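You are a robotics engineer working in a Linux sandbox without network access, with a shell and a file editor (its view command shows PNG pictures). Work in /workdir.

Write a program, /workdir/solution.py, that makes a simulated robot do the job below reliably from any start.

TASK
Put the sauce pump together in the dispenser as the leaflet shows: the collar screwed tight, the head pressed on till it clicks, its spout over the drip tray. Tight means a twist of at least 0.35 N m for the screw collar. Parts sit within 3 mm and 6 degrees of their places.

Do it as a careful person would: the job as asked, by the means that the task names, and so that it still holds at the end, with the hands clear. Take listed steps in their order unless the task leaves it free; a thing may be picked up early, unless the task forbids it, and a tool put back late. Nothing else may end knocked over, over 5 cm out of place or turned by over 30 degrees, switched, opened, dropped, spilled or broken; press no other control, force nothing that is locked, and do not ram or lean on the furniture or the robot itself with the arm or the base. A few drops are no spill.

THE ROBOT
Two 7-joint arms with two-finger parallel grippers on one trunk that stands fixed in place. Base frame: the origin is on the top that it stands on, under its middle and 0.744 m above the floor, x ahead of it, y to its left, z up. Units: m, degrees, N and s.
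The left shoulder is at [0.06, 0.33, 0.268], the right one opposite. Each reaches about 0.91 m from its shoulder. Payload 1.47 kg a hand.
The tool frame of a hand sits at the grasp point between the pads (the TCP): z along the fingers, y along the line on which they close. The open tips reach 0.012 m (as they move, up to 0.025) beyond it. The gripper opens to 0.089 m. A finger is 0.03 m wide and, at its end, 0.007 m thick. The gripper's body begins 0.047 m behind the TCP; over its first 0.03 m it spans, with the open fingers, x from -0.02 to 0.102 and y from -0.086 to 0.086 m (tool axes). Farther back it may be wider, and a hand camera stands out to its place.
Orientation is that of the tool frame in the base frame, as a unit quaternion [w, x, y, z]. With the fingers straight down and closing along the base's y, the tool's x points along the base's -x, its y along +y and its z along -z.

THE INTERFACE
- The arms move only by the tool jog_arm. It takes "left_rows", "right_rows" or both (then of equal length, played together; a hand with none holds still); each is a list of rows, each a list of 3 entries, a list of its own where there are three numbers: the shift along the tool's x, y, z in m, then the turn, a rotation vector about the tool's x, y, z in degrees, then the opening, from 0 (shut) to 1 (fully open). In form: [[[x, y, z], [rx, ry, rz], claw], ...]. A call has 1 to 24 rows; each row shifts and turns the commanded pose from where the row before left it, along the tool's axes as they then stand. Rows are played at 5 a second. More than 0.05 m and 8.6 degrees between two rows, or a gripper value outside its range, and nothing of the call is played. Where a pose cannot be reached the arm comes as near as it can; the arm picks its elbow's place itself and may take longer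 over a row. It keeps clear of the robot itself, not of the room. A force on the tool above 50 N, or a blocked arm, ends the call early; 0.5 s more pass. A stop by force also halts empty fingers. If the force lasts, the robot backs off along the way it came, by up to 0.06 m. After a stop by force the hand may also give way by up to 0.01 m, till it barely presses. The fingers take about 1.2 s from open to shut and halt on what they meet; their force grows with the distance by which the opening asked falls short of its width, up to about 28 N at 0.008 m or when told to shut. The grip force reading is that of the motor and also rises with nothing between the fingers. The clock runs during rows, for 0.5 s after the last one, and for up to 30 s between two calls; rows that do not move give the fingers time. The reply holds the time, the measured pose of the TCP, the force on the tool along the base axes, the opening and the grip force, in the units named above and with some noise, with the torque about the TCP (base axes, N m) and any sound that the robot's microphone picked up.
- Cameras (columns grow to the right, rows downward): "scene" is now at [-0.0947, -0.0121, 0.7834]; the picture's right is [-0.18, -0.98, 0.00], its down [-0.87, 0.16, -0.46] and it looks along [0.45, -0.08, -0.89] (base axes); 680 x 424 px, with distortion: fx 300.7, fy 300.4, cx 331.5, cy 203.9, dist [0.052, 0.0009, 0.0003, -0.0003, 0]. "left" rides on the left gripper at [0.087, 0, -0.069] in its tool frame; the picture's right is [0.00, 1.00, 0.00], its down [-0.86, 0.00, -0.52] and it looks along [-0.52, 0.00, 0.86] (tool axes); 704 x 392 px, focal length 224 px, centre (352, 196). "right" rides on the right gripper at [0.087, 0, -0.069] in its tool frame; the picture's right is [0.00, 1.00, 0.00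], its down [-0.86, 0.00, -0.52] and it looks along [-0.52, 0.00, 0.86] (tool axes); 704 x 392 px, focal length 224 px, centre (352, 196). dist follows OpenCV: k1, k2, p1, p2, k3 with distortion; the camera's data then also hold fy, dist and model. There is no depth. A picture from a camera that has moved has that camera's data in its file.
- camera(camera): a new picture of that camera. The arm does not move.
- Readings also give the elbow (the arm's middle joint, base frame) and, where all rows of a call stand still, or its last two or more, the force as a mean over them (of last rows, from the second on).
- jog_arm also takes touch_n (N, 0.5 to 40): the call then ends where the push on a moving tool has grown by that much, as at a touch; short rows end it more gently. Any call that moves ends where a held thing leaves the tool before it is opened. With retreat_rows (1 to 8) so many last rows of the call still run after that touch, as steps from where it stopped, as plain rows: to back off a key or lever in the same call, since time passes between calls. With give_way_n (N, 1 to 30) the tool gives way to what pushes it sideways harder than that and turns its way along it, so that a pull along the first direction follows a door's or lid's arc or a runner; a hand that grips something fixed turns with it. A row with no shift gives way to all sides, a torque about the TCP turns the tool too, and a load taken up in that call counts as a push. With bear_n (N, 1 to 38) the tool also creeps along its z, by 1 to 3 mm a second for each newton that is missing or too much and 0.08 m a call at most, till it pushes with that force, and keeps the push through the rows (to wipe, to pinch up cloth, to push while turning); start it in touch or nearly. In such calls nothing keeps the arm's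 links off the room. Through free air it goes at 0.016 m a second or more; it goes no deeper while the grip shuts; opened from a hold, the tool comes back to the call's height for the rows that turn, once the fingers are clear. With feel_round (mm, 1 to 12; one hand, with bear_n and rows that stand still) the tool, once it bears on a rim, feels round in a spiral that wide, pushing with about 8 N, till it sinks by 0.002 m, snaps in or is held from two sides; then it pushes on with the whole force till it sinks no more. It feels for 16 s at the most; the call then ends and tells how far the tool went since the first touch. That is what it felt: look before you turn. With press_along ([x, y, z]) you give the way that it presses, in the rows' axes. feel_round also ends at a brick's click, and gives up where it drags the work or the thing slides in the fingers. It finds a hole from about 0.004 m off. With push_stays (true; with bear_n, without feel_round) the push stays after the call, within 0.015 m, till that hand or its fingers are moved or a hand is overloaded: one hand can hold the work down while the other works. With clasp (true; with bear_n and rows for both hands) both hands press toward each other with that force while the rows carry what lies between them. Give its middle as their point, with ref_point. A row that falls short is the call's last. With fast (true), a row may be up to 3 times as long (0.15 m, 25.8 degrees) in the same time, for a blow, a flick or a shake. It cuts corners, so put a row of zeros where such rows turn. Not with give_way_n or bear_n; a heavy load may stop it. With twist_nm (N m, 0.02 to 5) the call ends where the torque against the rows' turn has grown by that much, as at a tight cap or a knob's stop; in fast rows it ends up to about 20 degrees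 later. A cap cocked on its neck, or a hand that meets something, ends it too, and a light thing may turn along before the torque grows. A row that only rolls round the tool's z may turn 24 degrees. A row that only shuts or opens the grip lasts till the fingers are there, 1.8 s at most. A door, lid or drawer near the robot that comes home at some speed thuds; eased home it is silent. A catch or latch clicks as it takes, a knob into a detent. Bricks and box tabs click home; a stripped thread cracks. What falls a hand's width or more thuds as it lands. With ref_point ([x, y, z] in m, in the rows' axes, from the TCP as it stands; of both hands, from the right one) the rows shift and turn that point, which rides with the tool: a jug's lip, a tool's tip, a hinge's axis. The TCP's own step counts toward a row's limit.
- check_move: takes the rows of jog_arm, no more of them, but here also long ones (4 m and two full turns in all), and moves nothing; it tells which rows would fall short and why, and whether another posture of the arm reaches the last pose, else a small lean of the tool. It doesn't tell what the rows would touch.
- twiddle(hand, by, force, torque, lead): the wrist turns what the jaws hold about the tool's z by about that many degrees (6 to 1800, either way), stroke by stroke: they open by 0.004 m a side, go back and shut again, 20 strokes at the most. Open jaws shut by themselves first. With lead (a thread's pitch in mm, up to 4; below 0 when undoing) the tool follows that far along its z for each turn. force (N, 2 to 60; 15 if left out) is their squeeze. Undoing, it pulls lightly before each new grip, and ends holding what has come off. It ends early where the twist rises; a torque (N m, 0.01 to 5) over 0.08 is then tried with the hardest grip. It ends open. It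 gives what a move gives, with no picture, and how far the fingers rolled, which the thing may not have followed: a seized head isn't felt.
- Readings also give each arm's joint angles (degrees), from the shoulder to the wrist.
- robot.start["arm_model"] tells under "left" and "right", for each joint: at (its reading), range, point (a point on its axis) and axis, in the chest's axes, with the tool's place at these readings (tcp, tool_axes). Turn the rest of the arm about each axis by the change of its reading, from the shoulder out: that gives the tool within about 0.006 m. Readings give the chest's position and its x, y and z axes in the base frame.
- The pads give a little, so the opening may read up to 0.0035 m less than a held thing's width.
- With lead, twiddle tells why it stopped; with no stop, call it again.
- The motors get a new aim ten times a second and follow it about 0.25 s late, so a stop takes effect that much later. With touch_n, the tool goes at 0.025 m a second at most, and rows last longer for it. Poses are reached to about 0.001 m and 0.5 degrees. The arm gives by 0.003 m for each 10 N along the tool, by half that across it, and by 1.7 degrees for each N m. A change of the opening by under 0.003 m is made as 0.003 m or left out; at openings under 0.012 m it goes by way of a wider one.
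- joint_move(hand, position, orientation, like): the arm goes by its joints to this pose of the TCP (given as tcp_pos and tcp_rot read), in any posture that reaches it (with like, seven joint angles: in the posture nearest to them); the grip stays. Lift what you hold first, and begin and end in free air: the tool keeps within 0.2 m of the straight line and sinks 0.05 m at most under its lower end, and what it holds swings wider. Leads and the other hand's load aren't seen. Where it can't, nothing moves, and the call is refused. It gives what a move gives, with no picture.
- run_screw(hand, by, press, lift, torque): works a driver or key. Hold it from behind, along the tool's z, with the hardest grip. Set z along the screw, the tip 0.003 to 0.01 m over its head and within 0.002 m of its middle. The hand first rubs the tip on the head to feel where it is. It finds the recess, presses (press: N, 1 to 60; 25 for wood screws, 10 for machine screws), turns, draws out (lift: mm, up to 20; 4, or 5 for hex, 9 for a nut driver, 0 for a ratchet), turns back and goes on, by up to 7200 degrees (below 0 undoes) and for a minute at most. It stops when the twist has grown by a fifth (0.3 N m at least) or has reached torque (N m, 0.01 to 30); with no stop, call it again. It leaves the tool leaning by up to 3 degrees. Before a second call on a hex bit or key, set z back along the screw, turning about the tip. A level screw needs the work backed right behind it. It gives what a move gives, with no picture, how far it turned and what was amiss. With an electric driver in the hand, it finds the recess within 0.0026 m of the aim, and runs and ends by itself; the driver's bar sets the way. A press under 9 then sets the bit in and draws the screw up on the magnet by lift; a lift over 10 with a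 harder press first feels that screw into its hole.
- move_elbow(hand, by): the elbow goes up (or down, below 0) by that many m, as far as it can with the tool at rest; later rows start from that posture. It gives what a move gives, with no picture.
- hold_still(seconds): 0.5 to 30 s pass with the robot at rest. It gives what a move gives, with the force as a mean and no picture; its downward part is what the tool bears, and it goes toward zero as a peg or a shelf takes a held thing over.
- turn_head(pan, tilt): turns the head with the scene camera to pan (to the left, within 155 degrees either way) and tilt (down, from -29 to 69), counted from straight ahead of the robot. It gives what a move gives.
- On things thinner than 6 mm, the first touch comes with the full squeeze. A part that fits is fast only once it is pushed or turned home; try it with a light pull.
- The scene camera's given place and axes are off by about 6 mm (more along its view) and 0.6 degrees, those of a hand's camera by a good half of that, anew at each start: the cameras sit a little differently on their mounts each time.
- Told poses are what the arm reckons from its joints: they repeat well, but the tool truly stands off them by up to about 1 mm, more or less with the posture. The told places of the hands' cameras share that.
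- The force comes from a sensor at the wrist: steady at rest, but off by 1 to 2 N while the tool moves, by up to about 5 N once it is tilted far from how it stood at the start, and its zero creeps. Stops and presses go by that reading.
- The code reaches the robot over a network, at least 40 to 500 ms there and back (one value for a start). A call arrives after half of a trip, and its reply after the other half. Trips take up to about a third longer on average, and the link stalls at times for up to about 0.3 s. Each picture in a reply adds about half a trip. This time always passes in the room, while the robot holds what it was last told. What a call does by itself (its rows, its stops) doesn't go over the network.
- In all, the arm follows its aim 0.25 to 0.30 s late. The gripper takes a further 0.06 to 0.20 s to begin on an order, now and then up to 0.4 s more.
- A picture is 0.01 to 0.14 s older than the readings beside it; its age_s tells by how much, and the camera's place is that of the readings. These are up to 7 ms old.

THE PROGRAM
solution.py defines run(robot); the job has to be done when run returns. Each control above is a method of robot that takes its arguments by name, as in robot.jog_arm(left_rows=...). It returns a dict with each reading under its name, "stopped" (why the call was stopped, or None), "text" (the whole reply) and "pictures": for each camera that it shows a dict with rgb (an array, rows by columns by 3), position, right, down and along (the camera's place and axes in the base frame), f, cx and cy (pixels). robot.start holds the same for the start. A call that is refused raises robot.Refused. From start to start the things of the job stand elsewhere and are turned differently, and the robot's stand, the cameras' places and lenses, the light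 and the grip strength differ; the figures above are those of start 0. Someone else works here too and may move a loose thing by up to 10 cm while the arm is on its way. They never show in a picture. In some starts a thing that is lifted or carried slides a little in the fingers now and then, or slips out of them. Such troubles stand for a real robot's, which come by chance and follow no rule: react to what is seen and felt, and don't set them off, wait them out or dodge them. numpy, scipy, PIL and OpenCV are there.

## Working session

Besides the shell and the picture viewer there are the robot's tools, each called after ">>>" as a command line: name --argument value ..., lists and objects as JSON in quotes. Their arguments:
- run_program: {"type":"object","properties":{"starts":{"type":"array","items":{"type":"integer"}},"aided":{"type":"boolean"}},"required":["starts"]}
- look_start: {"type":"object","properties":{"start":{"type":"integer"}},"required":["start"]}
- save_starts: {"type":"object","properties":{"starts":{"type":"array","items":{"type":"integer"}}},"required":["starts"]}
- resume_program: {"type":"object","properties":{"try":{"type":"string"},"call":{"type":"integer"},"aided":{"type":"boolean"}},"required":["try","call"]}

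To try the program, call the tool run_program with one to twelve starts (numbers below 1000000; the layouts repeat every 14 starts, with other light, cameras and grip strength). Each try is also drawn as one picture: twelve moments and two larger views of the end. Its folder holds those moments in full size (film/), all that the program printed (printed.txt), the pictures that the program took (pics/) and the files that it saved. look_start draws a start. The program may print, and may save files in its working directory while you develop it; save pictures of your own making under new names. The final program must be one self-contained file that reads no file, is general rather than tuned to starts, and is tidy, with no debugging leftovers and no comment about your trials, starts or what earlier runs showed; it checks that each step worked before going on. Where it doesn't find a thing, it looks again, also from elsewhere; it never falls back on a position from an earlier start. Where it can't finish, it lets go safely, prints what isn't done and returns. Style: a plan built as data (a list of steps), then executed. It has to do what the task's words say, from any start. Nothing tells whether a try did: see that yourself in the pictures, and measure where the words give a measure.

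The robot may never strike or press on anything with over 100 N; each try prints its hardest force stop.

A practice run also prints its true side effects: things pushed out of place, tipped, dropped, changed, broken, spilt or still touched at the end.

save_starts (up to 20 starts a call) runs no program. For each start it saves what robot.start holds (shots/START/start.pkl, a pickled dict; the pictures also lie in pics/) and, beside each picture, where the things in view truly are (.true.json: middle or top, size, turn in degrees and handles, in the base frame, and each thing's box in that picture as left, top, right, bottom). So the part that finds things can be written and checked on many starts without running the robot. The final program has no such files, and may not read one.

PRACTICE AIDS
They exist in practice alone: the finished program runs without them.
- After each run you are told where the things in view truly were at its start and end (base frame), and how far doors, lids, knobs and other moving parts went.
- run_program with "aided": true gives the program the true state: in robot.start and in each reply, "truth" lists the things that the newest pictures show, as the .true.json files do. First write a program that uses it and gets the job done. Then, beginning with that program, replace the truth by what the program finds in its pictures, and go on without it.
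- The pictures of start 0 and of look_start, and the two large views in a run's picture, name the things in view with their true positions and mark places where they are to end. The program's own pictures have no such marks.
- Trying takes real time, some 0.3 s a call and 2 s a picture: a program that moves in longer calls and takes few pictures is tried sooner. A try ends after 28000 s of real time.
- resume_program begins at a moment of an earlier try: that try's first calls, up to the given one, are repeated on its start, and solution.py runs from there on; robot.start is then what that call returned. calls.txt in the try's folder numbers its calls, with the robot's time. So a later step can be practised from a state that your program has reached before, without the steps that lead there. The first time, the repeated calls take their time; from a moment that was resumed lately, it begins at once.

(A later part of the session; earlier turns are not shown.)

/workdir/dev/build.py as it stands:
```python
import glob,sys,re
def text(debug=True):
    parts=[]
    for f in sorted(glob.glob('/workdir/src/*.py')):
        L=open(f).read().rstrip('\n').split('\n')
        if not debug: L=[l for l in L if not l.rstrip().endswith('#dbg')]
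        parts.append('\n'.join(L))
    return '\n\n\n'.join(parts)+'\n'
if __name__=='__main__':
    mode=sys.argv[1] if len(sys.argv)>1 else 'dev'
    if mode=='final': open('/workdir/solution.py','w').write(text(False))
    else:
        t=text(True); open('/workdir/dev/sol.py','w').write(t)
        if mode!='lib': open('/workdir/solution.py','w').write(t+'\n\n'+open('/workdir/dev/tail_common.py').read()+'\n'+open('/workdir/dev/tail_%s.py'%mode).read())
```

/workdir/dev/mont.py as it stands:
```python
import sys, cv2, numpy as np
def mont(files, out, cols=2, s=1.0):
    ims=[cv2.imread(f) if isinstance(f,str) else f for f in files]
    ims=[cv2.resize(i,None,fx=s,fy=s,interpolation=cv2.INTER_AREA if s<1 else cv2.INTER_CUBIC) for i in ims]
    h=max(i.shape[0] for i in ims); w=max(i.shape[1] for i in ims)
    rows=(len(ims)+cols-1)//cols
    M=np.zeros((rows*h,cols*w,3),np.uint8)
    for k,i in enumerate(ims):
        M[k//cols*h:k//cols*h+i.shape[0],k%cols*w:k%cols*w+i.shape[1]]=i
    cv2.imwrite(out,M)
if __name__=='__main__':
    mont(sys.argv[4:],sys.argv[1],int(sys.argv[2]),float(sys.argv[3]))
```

```bash
cd /workdir && grep -n -i -B6 -A8 "force\b.*N\|exceed\|above" runs/037_start244/log.txt | grep -v "push \|touch" | cut -c1-230 | head -60
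```

```text
99-   picture 14 left hand barrel t=134 cpu=53
100-   in hand ('err', [0.2, -0.6, -0.9], 'lean 0.1/0', '') 0.0385
101-   dispenser [-0.1  0.8 -1.2] [0.4476]
102-   glide [-1.4  0.6 27.3] off [-0.9 -0.1 -0.5] [-0.1  0.  -0.2] F [-0.1 -0.6 -0.4] q [ 36. -26.   1. 141.   0.  64.  -6.]  
103-   glide [ 0.5 -0.5 40. ] off [0.2 0.3 0.5] [-0.2  0.   0.3] F [ 0.5 -1.5 -0.5] q [ 35. -23.   1. 146.   0.  57.  -6.]  
104-   glide [-0.   0.4 40. ] off [-0.1 -0.3  0.3] [-0.1  0.  -0.2] F [ 0.  -1.  -0.4] q [ 35. -19.   1. 150.   0.  49.  -6.]  
105:   glide [-0.2 -0.2 18.1] off [ 0.4 -0.4  1.8] [ 0.3 -0.  -0.2] F [ 0.5 -1.1  0.6] q [ 35. -17.   1. 151.  -0.  46.  -6.] stopped in row 1 (left hand): the force on the tool changed  
106-   lowered to 0.0181 of 0.01620580338527762 0.022
107-   glide [  -0.4   -1.1 -122.8] off [0.2 0.3 0.5] [0. 0. 0.] F [ 0.1 -0.7  0.1] q [ 34. -26.   2. 138.   0.  69.  -6.]  
108-   travel left [ 36. -23.   0. 146.   0.  57.  -6.] [-1.8  0.3  1.7 -0.3  0.7  0.3 -0.5] None
109-   picture 15 left check barrel t=149 cpu=53
110-   dispenser [-0.5 -0.2 -0.4] [0.4408]
111-   inspect barrel 0.47 ([-0.0, -0.0, -1.0], [-0.0, 0.0, 0.0]) ('err', [-0.3, 0.8, -1.3], 'lean 0.0/0', '')
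112-DONE put the barrel into the dispenser's neck t=149
113-errand ball left True 2.3 tilt 0 lean 0 [-7. 29.  0. 96.  0. 55. 38.] [ 36. -22.   0. 147.   0.  54.  39.]
--
151-   review spring 0.67 [ 2.  -2.4 -2.2] ('err', [-0.6, -0.0, -0.9], 'lean 90.0/90', '')
152-   glide [-3.  -1.3 71.8] off [-0.   0.4  0.7] [-0.1 -0.3  0.1] F [ 0.7  0.  -0.5] q [ 70.  31.   3. 106.  -3.  44. -69.]  
153-   picture 22 right pick spring t=202 cpu=60
154-   review portion ring 0.53 [ 2.3  2.  -2.1] ('err', [1.1, 2.5, -1.7], 'lean 0.0/0', '')
155-   review spring 0.68 [0.4 0.  0. ] ('err', [-0.2, -0.0, -0.9], 'lean 90.0/90', '')
156-   glide [-0.4 -0.2 11.4] off [ 0.5 -0.5  0.4] [ 0.3  0.3 -0.1] F [ 0.4  0.4 -0.1] q [ 70.  32.   3. 106.  -2.  42. -69.]  
157:   glide [ 0.6  0.  19.6] off [ 0.4 -0.5  1.8] [-0.2  0.2 -0.1] F [-0.1  0.3  0.7] q [ 72.  34.   1. 106.  -1.  41. -69.] stopped in row 1 (right hand): the force on the tool changed 
158-   gripped spring 0.022 28.5 [0.4 3.1 1.1]
159-   picture 23 right grip spring t=207 cpu=60
160-   glide [  0.  -0. -12.] off [ 0.2 -1.7 -1.5] [-0.3 -0.  -0.3] F [ 0.1  0.5 -0.5] q [ 72.  33.   1. 106.  -1.  42. -69.]  
161-   lost at [0.2052 0.2226 0.1006] stopped in row 4 (right hand): the held thing left the tool; the commanded pose is now the measured one 0.0
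162->> Trying to put the spring into the barrel: the spring has slipped out of the fingers.
163-   travel right [ 66.  22.  -0.  91.  -0.  67. -24.] [-1.1  0.   1.3 -0.  -0.4 -0.2  0.6] None
164-   picture 24 right grip spring t=213 cpu=61
165-   sought spring 0 0.17 [0.285  0.222  0.0202]
--
218-   glide [  0.   -0.2 -88. ] off [-0.4  0.4  0.3] [-0.  0.  0.] F [ 0.2  0.5 -0.6] q [ 67.  -2.  15. 132.   0.  50. -99.]  
219-   travel right [ 59.  13.   0. 103.  -0.  64. -94.] [-5.   0.   5.6  0.  -1.4  0.1  1. ] None
220-   picture 34 right hand plunger t=280 cpu=67
221-   in hand ('err', [0.9, 0.6, 0.6], 'lean 0.1/0', '') 0.0119
222-   dispenser [0.1 0.2 0.5] [0.4538]
223-   glide [-0.4  0.8 25.6] off [0.5 0.4 0. ] [ 0.   0.1 -0.2] F [ 0.3  0.3 -0.7] q [ 54.  15.   6. 105.  -2.  60. -93.]  
224:   glide [ 0.3 -0.5 24.5] off [ 0.2  0.6 14.5] [ 0.2 -0.2  0.1] F [ 0.7  0.2 -1.5] q [ 57.  15.   3. 107.  -1.  58. -94.] stopped in row 1 (right hand): the force on the tool changed 
225-   lowered to 0.1185 of 0.104 0.1225
--
262-   travel left [ 36. -25.   0. 140.   0.  65.  54.] [-1.3 -0.   1.2  0.1  0.7  0.  -0.7] None
263-   picture 39 left hand collar t=327 cpu=69
264-   in hand ('err', [0.9, -0.0, 0.6], 'lean 0.5/1', '') 0.05
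265-   dispenser [-0.3 -0.7 -0.6] [0.4538]
266-   glide [-0.7 -0.  26.8] off [-0.5  0.7 -0.5] [-0.3 -0.3  0.3] F [-0.5 -0.9 -0.7] q [ 34. -24.   2. 144.   0.  60.  53.]  
267-   glide [ 0.   0.9 40. ] off [-0.   0.3  0.2] [ 0.2  0.  -0.3] F [-0.6 -0.5 -0.2] q [ 34. -20.   2. 148.   0.  53.  53.]  
268:   glide [-0.2  0.7 37.2] off [0.8 0.3 9.6] [ 0.2  0.  -0.3] F [-0.6 -1.3  0.2] q [ 34. -17.   2. 150.   0.  47.  53.] stopped in row 2 (left hand): the force on the tool changed  
269-   lowered to 0.1076 of 0.098 0.111
270-   glide [  0.4  -1.1 -94. ] off [ 0.3  0.5 -0.4] [0. 0. 0.] F [-0.7 -0.5 -0.2] q [ 33. -25.   3. 140.   1.  65.  53.]  
271-   travel left [ 36. -23.   0. 145.   0.  58.  54.] [-3.1  0.   3.1  0.   1.1 -0.1 -1.1] None
272-   picture 40 left check collar t=339 cpu=70
273-   dispenser [-0.8 -0.1 -0.2] [0.447]
274-   inspect collar 0.38 ([0.0, 0.0, 5.5], [-0.0, 0.0, -0.0]) ('err', [-1.6, 0.2, -2.7], 'lean 0.0/0', '')
275-   travel left [  36.  -23.   -0.  145.    0.   58. -111.] [ 1.   0.2 -1.  -0.  -0.2 -0.1  0.3] None
276-   picture 41 left check collar t=345 cpu=71
--
350-   glide [  0.5   0.4 -88. ] off [-0.2 -0.5  0.2] [ 0.  -0.   0.1] F [ 0.7 -0.2 -0.5] q [ 52.   5.  39. 129.  -4.  47. -50.]  
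351-   travel right [ 59.  12.   0. 100.  -0.  68. -44.] [ 0.2 -0.1 -0.2  0.1 -0.1 -0.2 -0.1] None
352-   picture 52 right hand head t=505 cpu=79
```

```bash
cd /workdir && grep -n -A45 "lost at" runs/037_start251/log.txt | tail -48 | cut -c1-210; echo; tail -22 runs/037_start246/log.txt | head -13 | cut -c1-200; cat dev/t57.py
```

```text
159-   glide [ -0.1  -0.  -12. ] off [-0.2  0.  -0.1] [ 0. -0.  0.] F [-0.2  0.  -0.2] q [ 68.   9.   5. 145.  -1.  26.  29.]  
--
200:   lost at [ 0.1504 -0.1     0.1428] stopped (left hand): the held thing left the tool; the commanded pose is now the measured one 0.0
201->> Trying to put the spring into the barrel: the spring has slipped out of the fingers.
202-   travel left [ 62.  -4.  17. 127.  -3.  59. -49.] [-2.1 -0.4  2.1  0.3  0.3 -0.3 -0.2] None
203-   travel left [  77.   -9.   -0.  130.    0.   59. -103.] [-1.9 -0.1  1.9 -0.   0.5  0.  -0.4] None
204-   picture 30 left grip spring t=310 cpu=73
205-   sought spring 0 0.18 [ 0.0302 -0.0574  0.01  ]
206-   sought spring 90 0.15 [ 0.21   -0.171   0.0079]
207-   travel left [ 68.   3.   1. 116.   0.  61.   1.] [-2.5  0.1  2.6 -0.1 -0.   0.2 -0.1] None
208-   travel left [ 61.  15.  -0. 102.  -0.  63. 106.] [-0.4 -0.1  0.3  0.1  0.1 -0.1 -0. ] None
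209-   picture 31 left grip spring t=320 cpu=74
210-   sought spring 0 0.18 [ 0.0302 -0.0574  0.01  ]
211-   sought spring 90 0.3 [ 0.0012 -0.0792 -0.0001]
212-   travel right [ 97. -46.  -0. 123.   0. 103. 110.] [ 2.7  0.4 -1.2 -0.3 -0.9  0.3  1.6] None
213-   travel right [ 94. -42.   0. 156.  -0.  66.  94.] [-3.1 -0.1  3.  -0.   2.   0.1 -1.8] None
214-   picture 32 right grip spring t=327 cpu=76
215-   sought spring 90 0.48 [ 0.0048 -0.0696 -0.0001]
216-   sought spring 90 0.38 [ 0.0026 -0.0712 -0.0001]
217-   travel left [ 40.  10.   0.  90.   0.  80. 106.] [-1.2 -0.1  1.1  0.1  0.2 -0.2 -0.4] None
218-   travel right [ 75. -16.   0. 137.   0.  59.  30.] [-2.3  0.2  2.2 -0.3  0.5  0.3 -0.3] None
219-   picture 33 right grip spring t=334 cpu=78
220-   sought spring 0 0.3 [ 0.0072 -0.071   0.01  ]
221-   sought spring 90 0.28 [ 0.0026 -0.0704 -0.0001]
222-   travel left [ 20. -10.   0.  90.   0. 100. 106.] [-1.1 -0.1  0.8  0.1  0.4 -0.1 -0.2] None
223-   travel right [ 60.  -9.   0. 131.   0.  59.  60.] [ 1.1 -0.1 -1.1  0.2 -0.1 -0.2  0.1] None
224-   picture 34 right grip spring t=342 cpu=80
225-   sought spring 0 0.3 [ 0.0072 -0.071   0.01  ]
226-   sought spring 90 0.28 [ 0.0026 -0.0704 -0.0001]
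227-   travel right [ 70. -20.  -1. 130.  -0.  69. -30.] [-0.9 -0.1  0.8  0.1  0.2  0.  -0.4] None
228-   travel right [  80.  -30.    0.  130.    0.   80. -120.] [-0.7 -0.1  0.5  0.   0.4  0.  -0.5] None
229-   travel right [ 100.  -50.    0.  130.    0.  100. -120.] [-0.9 -0.1  0.5  0.   0.3 -0.1 -0.6] None
230-   travel right [ 134.  -50.    6.  143.    4.   87. -133.] [-0.2  0.2  0.2 -0.1  0.   0.2  0.1] None
231-   travel right [ 130.  -35.    0.  152.    0.   63. -140.] [-1.1  0.2  1.  -0.3  0.6  0.4 -0.5] None
232-   picture 35 right grip spring t=360 cpu=86
233-   sought spring 0 0.28 [ 0.0028 -0.0724  0.01  ]
234-   sought spring 90 0.41 [ 0.0064 -0.0692 -0.0001]
235-errand spring left False 6.4 tilt 90 lean 90 [ 28.  30.  72. 120. -23.  67.  40.] [ 59. -15.   0. 150.  -4.  60. -12.]
236-   travel right [ 160.  -30.    0.  130.    0.   80. -140.] [-3.1 -0.2  2.5  0.   1.2  0.  -1.3] None
237-   travel left [ 24.  10.  36. 105. -12.  83.  73.] [ 0.7 -0.2 -0.7  0.   0.   0.  -0. ] None
238-   travel left [ 28.  30.  72. 120. -23.  67.  40.] [ 0.4  0.1 -0.2 -0.2 -0.1  0.4  0.1] None
239-   picture 36 left pick spring t=377 cpu=95
240-   review spring 0.47 [-0.4  2.6  0. ] ('err', [1.0, 0.4, -1.1], 'lean 90.0/90', '')
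241-   glide [ 2.8 -5.5 70.9] off [ 0.3 -2.1  8.8] [-0.1  0.1 -1.6] F [-0.1 -0.1  0.3] q [ 31.  32.  65. 127. -25.  54.  50.]  
242-   picture 37 left pick spring t=380 cpu=95
243-   review spring 0.54 [ 0.  -0.4  0. ] ('err', [1.0, 0.0, -1.1], 'lean 90.0/90', '')
244-   glide [ 1.4 -1.9 20.4] off [ 0.1 -4.4 20.1] [-0.1  0.1 -2.6] F [-0.3  0.3  0.3] q [ 31.  32.  65. 127. -25.  54.  50.]  
245-   glide [ 3.1 -3.8 40.3] off [ 0.1 -8.3 39.7] [-0.1  0.2 -2.6] F [-0.3  0.2  0.5] q [ 31.  32.  65. 127. -25.  54.  50.]  

errand head right False 2.6 tilt 30 lean 0 [  35.   63.  -31.   47.   -2.   64. -106.] [ 46.  28.   0.  94.  -9.  87. -16.]
   travel right [20. 30.  0. 70.  0. 80.  0.] [-1.2  0.1  1.7 -0.1 -0.8  0.1  0.5] None
   travel right [ 27.  47. -15.  58.  -1.  72. -53.] [-0.9  0.2  1.5 -0.7 -1.   0.6  0.3] None
   travel right [  35.   63.  -31.   47.   -2.   64. -106.] [-1.  -0.5  2.5  0.1 -2.5  0.   0.8] None
   picture 43 right pick head t=437 cpu=63
   review head 0.39 [-1.  -1.8 -0.4] ('err', [-0.7, -0.3, -1.7], 'lean 0.0/0', 'yaw 1')
   glide [37.  -1.6 65.6] off [ 0.4  0.  -0.6] [ 0.  -0.1  0.2] F [-0.1 -0.3  0.5] q [  34.   67.  -27.   51.   -5.   57. -101.]  
   picture 44 right pick head t=440 cpu=63
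   review head 0.0 [-0. -0.  0.] ('err', [-58.7, 39.7, -1.7], 'lean 0.0/0', 'yaw 3')
   sought head 0 0.41 [ 0.8429 -0.1919  0.0074]
>> Trying to press the head on till it clicks: the head has moved.
   glide [-37.8   0.1 -65.5] off [-0.1 -0.3  0.6] [ 0.1 -0.   0. ] F [-0.1  0.1  0.6] q [  33.   62.  -27.   48.   -6.   64. -104.]  
>> Trying to press the head on till it clicks: no hand can take the head where it lies.
from t43 import *
mode,seed=sys.argv[1],int(sys.argv[2])
d,rig,t=case(seed,mode); room=rig.room; part=PARTS[t.shape]; room.loose[t.shape]=t
print(room.dispenser.local(t.middle),np.hypot(*room.dispenser.local(t.middle)[:2]),way_out(room,t),{k.name:room.dispenser.local(o.middle)[:2].round(2) for k,o in room.loose.items()})
for tilt in (0,10,-10,20,-20,30,-30,45,-45):
  for h in rig.hands:
    G=part.grasps(t.pose,tilt)
    if len(G)==0: continue
    q,w=h.postures(t.pose@G)
    if len(q)==0: print(tilt,h.name,'no ik'); continue
    sp=h.room_to_spare(q,part.opening,alone=True); k=sp.min(1).argmax(); b,l,m=h.balls(q[k],part.opening); b=b[l>1][sp[k].argmin()]
    print(tilt,h.name,len(q),(sp[k].min()*1000).round(1),l[l>1][sp[k].argmin()],(carry(inverse(h.tool(q[k])),b[None,:3])[0]*1000).round(),b[3])
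```

```bash
cd /workdir && tail -n +352 runs/037_start244/log.txt | cut -c1-200 | tail -48; cat dev/t43.py
```

```text
   push [-0.3 -0.5 -4. ] 0.001 of 0.0087 [ 0.  -1.1  4.7] [0.   0.08 0.01] [0.4 0.5] 0.5 None 
   push [-0.5 -1.1 -6. ] 0.0013 of 0.0087 [-0.6 -0.7  6.4] [0.03 0.1  0.  ] [0.5 0.4] 0.5 None 
   push [-0.9 -1.5 -8. ] 0.0018 of 0.0087 [ 0.1 -0.8  8.2] [0.02 0.08 0.  ] [0.2 0.5] 0.7 None 
   push [ -0.9  -2.  -10. ] 0.0033 of 0.0087 [-0.7 -0.7  9.6] [0.02 0.13 0.01] [-0.1  0.1] 0.8 None 
   push [ -1.2  -2.3 -12. ] 0.0033 of 0.0087 [-0.9 -1.  11.7] [0.01 0.12 0.01] [-0.1  0.1] 0.9 None 
   push [ -1.5  -2.7 -14. ] 0.0036 of 0.0087 [-1.3 -1.8 14.2] [-0.04  0.16  0.01] [0.  0.3] 0.9 None 
   push [ -2.   -3.5 -16. ] 0.0041 of 0.0087 [-1.1 -0.5 16.5] [0.   0.09 0.  ] [0.2 0.3] 1.2 None 
   push [ -2.5  -3.8 -18. ] 0.0043 of 0.0087 [ 0.  -0.1 17.9] [0.05 0.04 0.01] [0.  0.1] 1.4 None 
   push [ -2.5  -3.9 -20. ] 0.0045 of 0.0087 [-0.6 -0.9 20.8] [-0.02  0.04  0.  ] [-0.1  0.1] 1.4 None 
   push [ -2.7  -4.3 -22. ] 0.0047 of 0.0087 [-1.2 -2.2 23.6] [-0.05  0.07  0.01] [-0.2  0.1] 1.5 None 
   glide [  0.1   0.2 -38.6] off [-0.4 -0.4 -0.1] [0. 0. 0.] F [ 0.4  0.2 -0.7] q [ 58.  12.   1. 100.  -0.  67. -44.]  
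   travel right [ 59.  12.   0.  98.  -0.  70. -49.] [-1.7  0.1  1.7 -0.1 -0.1 -0.   0. ] None
   picture 53 right check head t=524 cpu=79
   dispenser [ 0.  -0.1 -0.3] [0.4093]
   inspect head 0.5 ([0.0, 0.0, 3.5], [0.0, -0.0, -0.0]) ('err', [-0.5, 0.7, -0.8], 'lean 0.0/0', 'yaw -0')
   travel right [ 59.  12.   0.  98.  -0.  70. 116.] [ 2.   0.1 -2.3 -0.2  0.5  0.1 -0.5] None
   picture 54 right check head t=531 cpu=81
   dispenser [-0.1 -0.3 -0.4] [0.3998]
   inspect head 0.61 ([0.0, 0.0, 5.0], [0.0, -0.0, -0.0]) ('err', [-0.5, 0.4, 0.2], 'lean 0.0/0', 'yaw -0')
   travel right [ 59.  11.   0.  96.  -0.  72. 116.] [ 1.9  0.1 -2.2 -0.1  0.5  0.  -0.5] None
   picture 55 right over pump t=536 cpu=83
   dispenser [-0.2  0.  -0.3] [0.4269]
   glide [ 0.1  0.  42.3] off [0.2 0.1 0.5] [-0.1  0.1 -0.2] F [ 0.3  0.2 -0.4] q [ 61.  13.  -2. 102.   0.  66. 116.]  
   glide [-0.   0.3  8.5] off [ 0.4  0.2 -0.5] [-0.  -0.  -0.2] F [ 0.4 -0.2 -1. ] q [ 61.  13.  -2. 103.   0.  64. 116.]  
   push [ 0.  0. -2.] 0.0013 of 0.0067 [-0.5 -0.5  1.6] [0.01 0.04 0.  ] [-0.1 -0.2] 0.0 None 
   push [-0.2 -0.1 -4. ] 0.0013 of 0.0067 [ 0.5 -0.3  3.6] [ 0.03 -0.01  0.  ] [-0.3 -0.4] 0.1 None 
   push [ 0.1 -0.1 -6. ] 0.0013 of 0.0067 [-0.5 -1.5  6.6] [-0.03  0.07  0.  ] [0.1 0. ] 0.1 None 
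   push [-0.1 -0.7 -8. ] 0.0013 of 0.0067 [-0.3 -1.   9.3] [0.01 0.09 0.  ] [ 0.1 -0.1] 0.5 None 
   push [ -0.3  -1.1 -10. ] 0.0013 of 0.0067 [-0.9 -1.6 12.1] [-0.05  0.1   0.01] [0.3 0. ] 0.5 None 
   push [ -0.7  -1.7 -12. ] 0.0014 of 0.0067 [-0.8 -1.  14.6] [0.   0.1  0.01] [ 0.2 -0.2] 0.8 None 
   push [ -1.1  -2.1 -14. ] 0.0014 of 0.0067 [-0.9 -1.5 17.6] [-0.04  0.15  0.  ] [0.3 0. ] 0.8 None 
   push [ -1.6  -2.7 -16. ] 0.0015 of 0.0067 [-1.  -2.  20.2] [-0.1   0.11  0.  ] [ 0.2 -0.1] 1.0 None 
   push [ -2.   -3.4 -18. ] 0.0016 of 0.0067 [-0.6 -1.2 22. ] [0.   0.09 0.01] [-0.2 -0.5] 1.3 None 
   push [ -2.2  -3.7 -20. ] 0.0016 of 0.0067 [-0.8 -1.6 24.5] [-0.02  0.09  0.01] [-0.3 -0.5] 1.4 None 
   push [ -2.4  -4.2 -22. ] 0.0018 of 0.0067 [-1.2 -2.4 27.1] [-0.07  0.1   0.  ] [-0.1 -0.4] 1.4 None 
   push [ -2.9  -5.  -24. ] 0.0022 of 0.0067 [-1.1 -1.7 29.5] [-0.05  0.09  0.02] [-0.2 -0.5] 1.6 None 
   HEARD snap
   push [ -3.2  -5.6 -26. ] 0.006 of 0.0067 [0.3 0.  2.4] [-0.04  0.1   0.02] [-0.1 -1.1] 1.5 stopped in row 1 (right hand): the force on the tool passed its limit at 50 N (the readings are from after
   glide [ -0.6  -1.4 -56.9] off [-0.4  0.5 -0.4] [ 0.1 -0.1  0. ] F [ 0.8 -0.2 -0.2] q [ 60.  10.  -1.  99.   0.  70. 116.]  
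   travel right [ 59.  12.   0.  98.  -0.  70. 101.] [-0.1  0.   0.1 -0.1  0.   0.1 -0.1] None
   picture 56 right check head t=555 cpu=83
   dispenser [ 0.3 -0.1  0.4] [0.3995]
   inspect head 0.6 ([-0.0, -0.0, -0.5], [-0.0, 0.0, 0.0]) ('err', [-0.5, 0.3, -0.2], 'lean 0.0/1', 'yaw -0')
DONE press the head on till it clicks t=555
DONE point the spout over the drip tray t=555
   travel right [ 60. -10.   0.  90.   0. 100. 101.] [-2.2 -0.1  2.   0.   0.3 -0.1  0. ] None
DONE take the hands clear t=558
>> The pump is put together.
# Monte-Carlo: fallen / moved parts, can they be fetched?
from tools import *
from multiprocessing import Pool
RUNS=sorted({int(d.split('start')[1])%14:d for d in sorted(glob.glob('runs/02[349]_*')) if os.path.exists(d+'/s02.pkl') and len(pickle.load(open(d+'/s02.pkl','rb'))['loose'])==7}.values())
ORDER=[BARREL,BALL,SPRING,PLUNGER,COLLAR,RING,HEAD]
def case(seed,mode):
    rng=np.random.default_rng(seed); d=RUNS[rng.integers(len(RUNS))]; rig=rigof(d,'s02.pkl'); room=rig.room; sh=ORDER[seed%7]
    for o in ORDER[:seed%7]: room.loose.pop(o); room.fitted[o]=shift(PARTS[o].seat*Z)
    t0=room.loose.pop(sh)
    robot=np.vstack([MAST_BALLS,*(h.column for h in rig.hands)])
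    for k in range(1000):
        if mode in('fall','flip','roll'):
            s=rng.choice([0,rng.random(),1],p=[.3,.5,.2]); p=t0.middle*(1-s)+s*room.dispenser.middle+rng.normal(0,.12 if sh is BALL else .06,3)
            rests=[r for r in FALLEN[sh] if (r[0]<170)==(mode!='flip')] or [UPRIGHT]; r=rests[rng.integers(len(rests))]
            t=Thing(sh,shift(p)@turn(Z,rng.random()*360)@resting(sh,r).pose)
        else:
            t=t0.moved(shift(t0.middle+turn(Z,rng.random()*360)[:3,0]*rng.uniform(.03,.1))@turn(Z,rng.uniform(-30,30))@shift(-t0.middle))
        t=settled(room,t); c=t.corners; x,y,_=room.dispenser.local(t.middle)
        if room.distance(c+.001*Z).min()>0 and gaps(np.c_[c,0*c[:,0]],robot).min()>0 and DEPTH[0]<x<DEPTH[1]-.02 and abs(y)<.63 and room.distance(t.middle[None])[0]>.004: break
    if mode=='roll':
        way=turn(Z,rng.random()*360)[:3,0] if sh is BALL else np.cross(t.pose[:3,2],Z)*rng.choice([-1,1])
        for k in range(int(rng.exponential(.25)/.002)):
            u=settled(room,t.moved(shift(way*.002))); c=u.corners; x,y,_=room.dispenser.local(u.middle)
            if u.middle[2]>t.middle[2]+.001 or room.distance(c+.001*Z).min()<0 or gaps(np.c_[c,0*c[:,0]],robot).min()<0 or not(x<DEPTH[1]-.02 and abs(y)<.63): break
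            t=u
    return d,rig,t
def job(a):
    d,rig,t=case(*a); return a[0],d[-3:],t.shape.name,t.middle[:2].round(2),rig.room.dispenser.local(t.middle)[:2].round(2),chain(rig,PARTS[t.shape],t)
if __name__=='__main__':
    seeds=eval(sys.argv[2]); N={}
    for r in Pool(2).imap(job,[(s,sys.argv[1]) for s in seeds]):
        ok=r[-1][-1].startswith('pump'); N.setdefault(r[2],[]).append(len(r[-1]) if ok else 0)
        if not ok or len(sys.argv)>3: print(*r,flush=True)
    for k,v in N.items(): print(k,''.join(map(str,v)))
```

```bash
cd /workdir && cat dev/tools.py | head -70; cat dev/t53.py; cd /workdir && PYTHONPATH=dev python dev/t53.py runs/037_start251/v032.pkl runs/037_start251/v035.pkl runs/037_start251/v036.pkl runs/037_start251/v037.pkl; grep -n "" runs/037_start251/calls.txt | tail -8 | cut -c1-400
```

```text
import sys,pickle,glob,json,time,os
sys.path.insert(0,'/workdir/dev')
import build; open('/workdir/dev/sol.py','w').write(build.text(True))
from sol import *
from mont import mont
import sol; sol.log=lambda *a:None
np.set_printoptions(precision=4,suppress=True,linewidth=170)
def toolpose(L,h):
    w,x,y,z=L[h+'_tcp_rot']; return frame(Rotation.from_quat([x,y,z,w]).as_matrix(),L[h+'_tcp_pos'])
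NOMINAL=frame(Rotation.from_matrix(np.array([[0,1,0],[-0.8563,0,-0.5165],[-0.5165,0,0.8563]]).T).as_matrix(),[0.087,0,-0.069])
def oldview(f,h,mount):
    D=pickle.load(open(f,'rb')); L=D['last']
    return View(D['pic'],toolpose(L,h),mount,np.zeros((0,4)),L[h+'_gripper_width'])
def crop(view,things,centre=None,half=50,s=5,gamma=0.75,pts=None,dots=True):
    if centre is None: centre=view.project(things[0].middle)
    if np.isscalar(half): half=(half,half)
    o=np.array(centre)-half; M=np.array([[s,0,-o[0]*s],[0,s,-o[1]*s]],float)
    im=cv2.warpAffine(view.rgb[:,:,::-1].copy(),M,(int(2*half[0]*s),int(2*half[1]*s)),flags=cv2.INTER_CUBIC); im=(255*(im/255.)**gamma).astype(np.uint8)
    P=[] if pts is None else [pts]
    for t in things:
        p,n=view.outline(t); P.append(p[view.shows(p)])
    if dots and P:
        for u in (view.project(np.vstack(P))-o)*s:
            if abs(u).max()<1e4: cv2.circle(im,(int(u[0]*8),int(u[1]*8)),8 if s>1.5 else 5,(255,0,255),-1,cv2.LINE_AA,3)
    return im
def label(im,t):
    cv2.putText(im,str(t),(3,14),0,0.45,(0,0,0),3); cv2.putText(im,str(t),(3,14),0,0.45,(0,255,255),1); return im
def fmt(T): return (T[:3,3]*1000).round(1).tolist(),Rotation.from_matrix(T[:3,:3]).as_rotvec(degrees=True).round(2).tolist()
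NAMES={'pump barrel':BARREL,'valve ball':BALL,'pump spring':SPRING,'pump plunger':PLUNGER,'portion ring':RING,'screw collar':COLLAR,'pump head':HEAD,'drying stand':STAND,'sauce pump leaflet':LEAFLET}
def true_thing(t):
    sh=NAMES[t['name']]; c=np.array(t['centre'],float); yaw=t['yaw']
    if sh is HEAD: yaw-=90; c-=0.0345*turn(Z,yaw)[:3,0]
    if sh is BALL or t['tilt']<20: return Thing(sh,shift(c-Z*sh.height/2)@turn(Z,yaw))
    return Thing(sh,shift(c)@turn(Z,yaw+90)@turn(Y,90)@shift(-Z*sh.height/2))
def truths(s):
    T={}
    top=None
    for k in [s]+[k for k in SHOTS if k%14==s%14]:
      for c in ('scene','left','right'):
        for t in json.load(open(f'/workdir/shots/{k}/pics/000_{c}.true.json'))['things']:
            if t['name'] in NAMES: T.setdefault(NAMES[t['name']].name,true_thing(t))
    return T
M0=Mount(NOMINAL@twist(np.r_[-.0061,-.0008,-.0018,np.radians([.02,.24,.13])]))
M32=Mount(NOMINAL@twist(np.r_[.0008,.0039,-.0026,np.radians([.14,.21,.08])]))
def startview(s):
    D=pickle.load(open(f'/workdir/shots/{s}/start.pkl','rb')); arms={h:Arm(D['arm_model'][h],np.array(D['chest position'])) for h in('left','right')}
    balls=np.vstack([MAST_BALLS]+[a.balls(np.array(D[h+'_joint angles']),FULL_OPENING)[0] for h,a in arms.items()])
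    p=D['pictures']['scene']; return View(p,told_pose(p),Mount(np.eye(4)),balls+[0,0,0,.008]),arms,D
SHOTS=sorted(int(s) for s in os.listdir('/workdir/shots'))
class FakeRobot:
    class Refused(Exception): pass
    def __init__(s,D): s.start=D; s.state=dict(D); s.n=0
    def joint_move(s,hand,position,orientation,like):
        s.state=dict(s.state); s.state.update({hand+'_joint angles':like,hand+'_tcp_pos':position,hand+'_tcp_rot':orientation,'stopped':None}); s.n+=1; return s.state
def fakerig(s):
    v,arms,D=startview(s); rig=Rig(FakeRobot(D)); T=truths(s); lay=pickle.load(open('/workdir/dev/layouts_raw.pkl','rb'))
    P=np.mean([lay[k] for k in lay if k%14==s%14],0); P=shift([P[0,3],P[1,3],T['leaflet'].pose[2,3]+.003])@turn(Z,heading(P[:3,0]))
    rig.room=room=Room(Thing(DISPENSER,P),[h.base for h in rig.hands]); room.leaflet=T['leaflet']; room.stand=T.get('drying stand') or find_stand(room,[v])[0]
    room.loose={t.shape:t for t in T.values() if t.shape in PARTS}
    for t in room.loose.values():
        if lean(t.pose)<45: t.pose[2,3]=room.floor(t.pose[:3,3])
    return rig
BYNAME={s.name:s for s in PARTS}
def loadroom(S):
    room=Room(Thing(DISPENSER,S['dispenser'].copy()),S['bases'])
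    if S['leaflet'] is not None: room.leaflet=Thing(LEAFLET,S['leaflet'].copy())
    if S['stand'] is not None: room.stand=Thing(STAND,S['stand'].copy())
    room.loose={BYNAME[k]:Thing(BYNAME[k],v.copy()) for k,v in S['loose'].items()}; room.fitted={BYNAME[k]:v.copy() for k,v in S['fitted'].items()}
    return room
def loadview(f,mounts=None):
from tools import *
ims=[]
for f in sys.argv[1:]:
    v=loadview(f); room=loadroom(v.D['state'])
    ims.append(label(crop(v,[*room.loose.values(),room.dispenser,room.stand],centre=(352,196),half=(170,130),s=2),f[-22:]))
mont(ims,'v/a.png',2)
196:196 377.2 s jog_arm
197:197 377.6 s camera
198:198 379.3 s jog_arm
199:199 380.4 s jog_arm
200:200 380.9 s camera
201:201 382.3 s jog_arm
202:202 383.4 s jog_arm
203:203 385.0 s jog_armTraceback (most recent call last):
  File "/workdir/dev/t53.py", line 1, in <module>
    from tools import *
  File "/workdir/dev/tools.py", line 4, in <module>
    from sol import *
  File "/workdir/dev/sol.py", line 12, in <module>
    import cv2
ModuleNotFoundError: No module named 'cv2'
```

```bash
cd /workdir && tail -n +71 dev/tools.py; python dev/t53.py runs/037_start251/v032.pkl runs/037_start251/v035.pkl runs/037_start251/v036.pkl runs/037_start251/v037.pkl && echo ok
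```

```text
    D=pickle.load(open(f,'rb')); pic=D['pic']; pic['rgb']=cv2.imdecode(pic['png'],1)
    m=mounts[D['hand']] if mounts else Mount(D['state']['mounts'][D['hand']].copy())
    if int(f.split('runs/')[1][:3])<=16: D['balls'][:,3]+=np.where((D['balls'][:,3]>.005)&(D['balls'][:,3]<.016),.0053,0)
    v=View(pic,D['carrier'],m,D['balls'],D['width']); v.D=D; v.truth={NAMES[t['name']]:true_thing(t) for t in D['truth'] or [] if t['name'] in NAMES}; return v
def loadrun(d):
    F=sorted(glob.glob(d+'/v???.pkl')); S=pickle.load(open(d+'/end.pkl','rb')) if os.path.exists(d+'/end.pkl') else pickle.load(open(F[-1],'rb'))['state']
    mounts={k:Mount(v) for k,v in S['mounts'].items()}; V=[loadview(f,mounts) for f in F]; T={}
    for v in V:
        for k,t in v.truth.items(): T.setdefault(k,t)
    return loadroom(S),V,T
SURVEYS=sorted(glob.glob('/workdir/runs/01[456]_start*'),key=lambda d:int(d.split('start')[-1])%14)
def rigof(d,f='end.pkl'):
    D=pickle.load(open(d+'/start.pkl','rb')); rig=Rig(FakeRobot(D)); S=pickle.load(open(d+'/'+f,'rb')); S=S.get('state',S); rig.room=loadroom(S)
    rig.ready=rig.hands
    for h in rig.hands: h.mount.pose=S['mounts'][h.name]
    return rig
def chain(rig,part,t):
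    out=[]; rig.room.loose[part.shape]=t
    for k in range(5):
        t0=time.time(); job=rig,part,rig.room.loose[part.shape]; d=errand_to_pump(*job); e=d or errand_to_stand(*job) or errand_to_lay(*job) or errand_to_clear(*job)
        if not e: return out+['NONE %.0fs'%(time.time()-t0)]
        out.append('%s %s c%.1f tilt%.0f lean%.0f %.0fs'%('pump' if d else e.thing.shape.name,e.hand.name[0],e.cost,180-lean(e.grasp),lean(e.place),time.time()-t0))
        if d: return out
        rig.room.loose[e.thing.shape]=Thing(e.thing.shape,e.place)
    return out+['LONG']
sol.fmt=fmt; sol.wrong=lambda *a:None; sol.TAG=['']
Shape.__repr__=lambda s:s.name
ok
```

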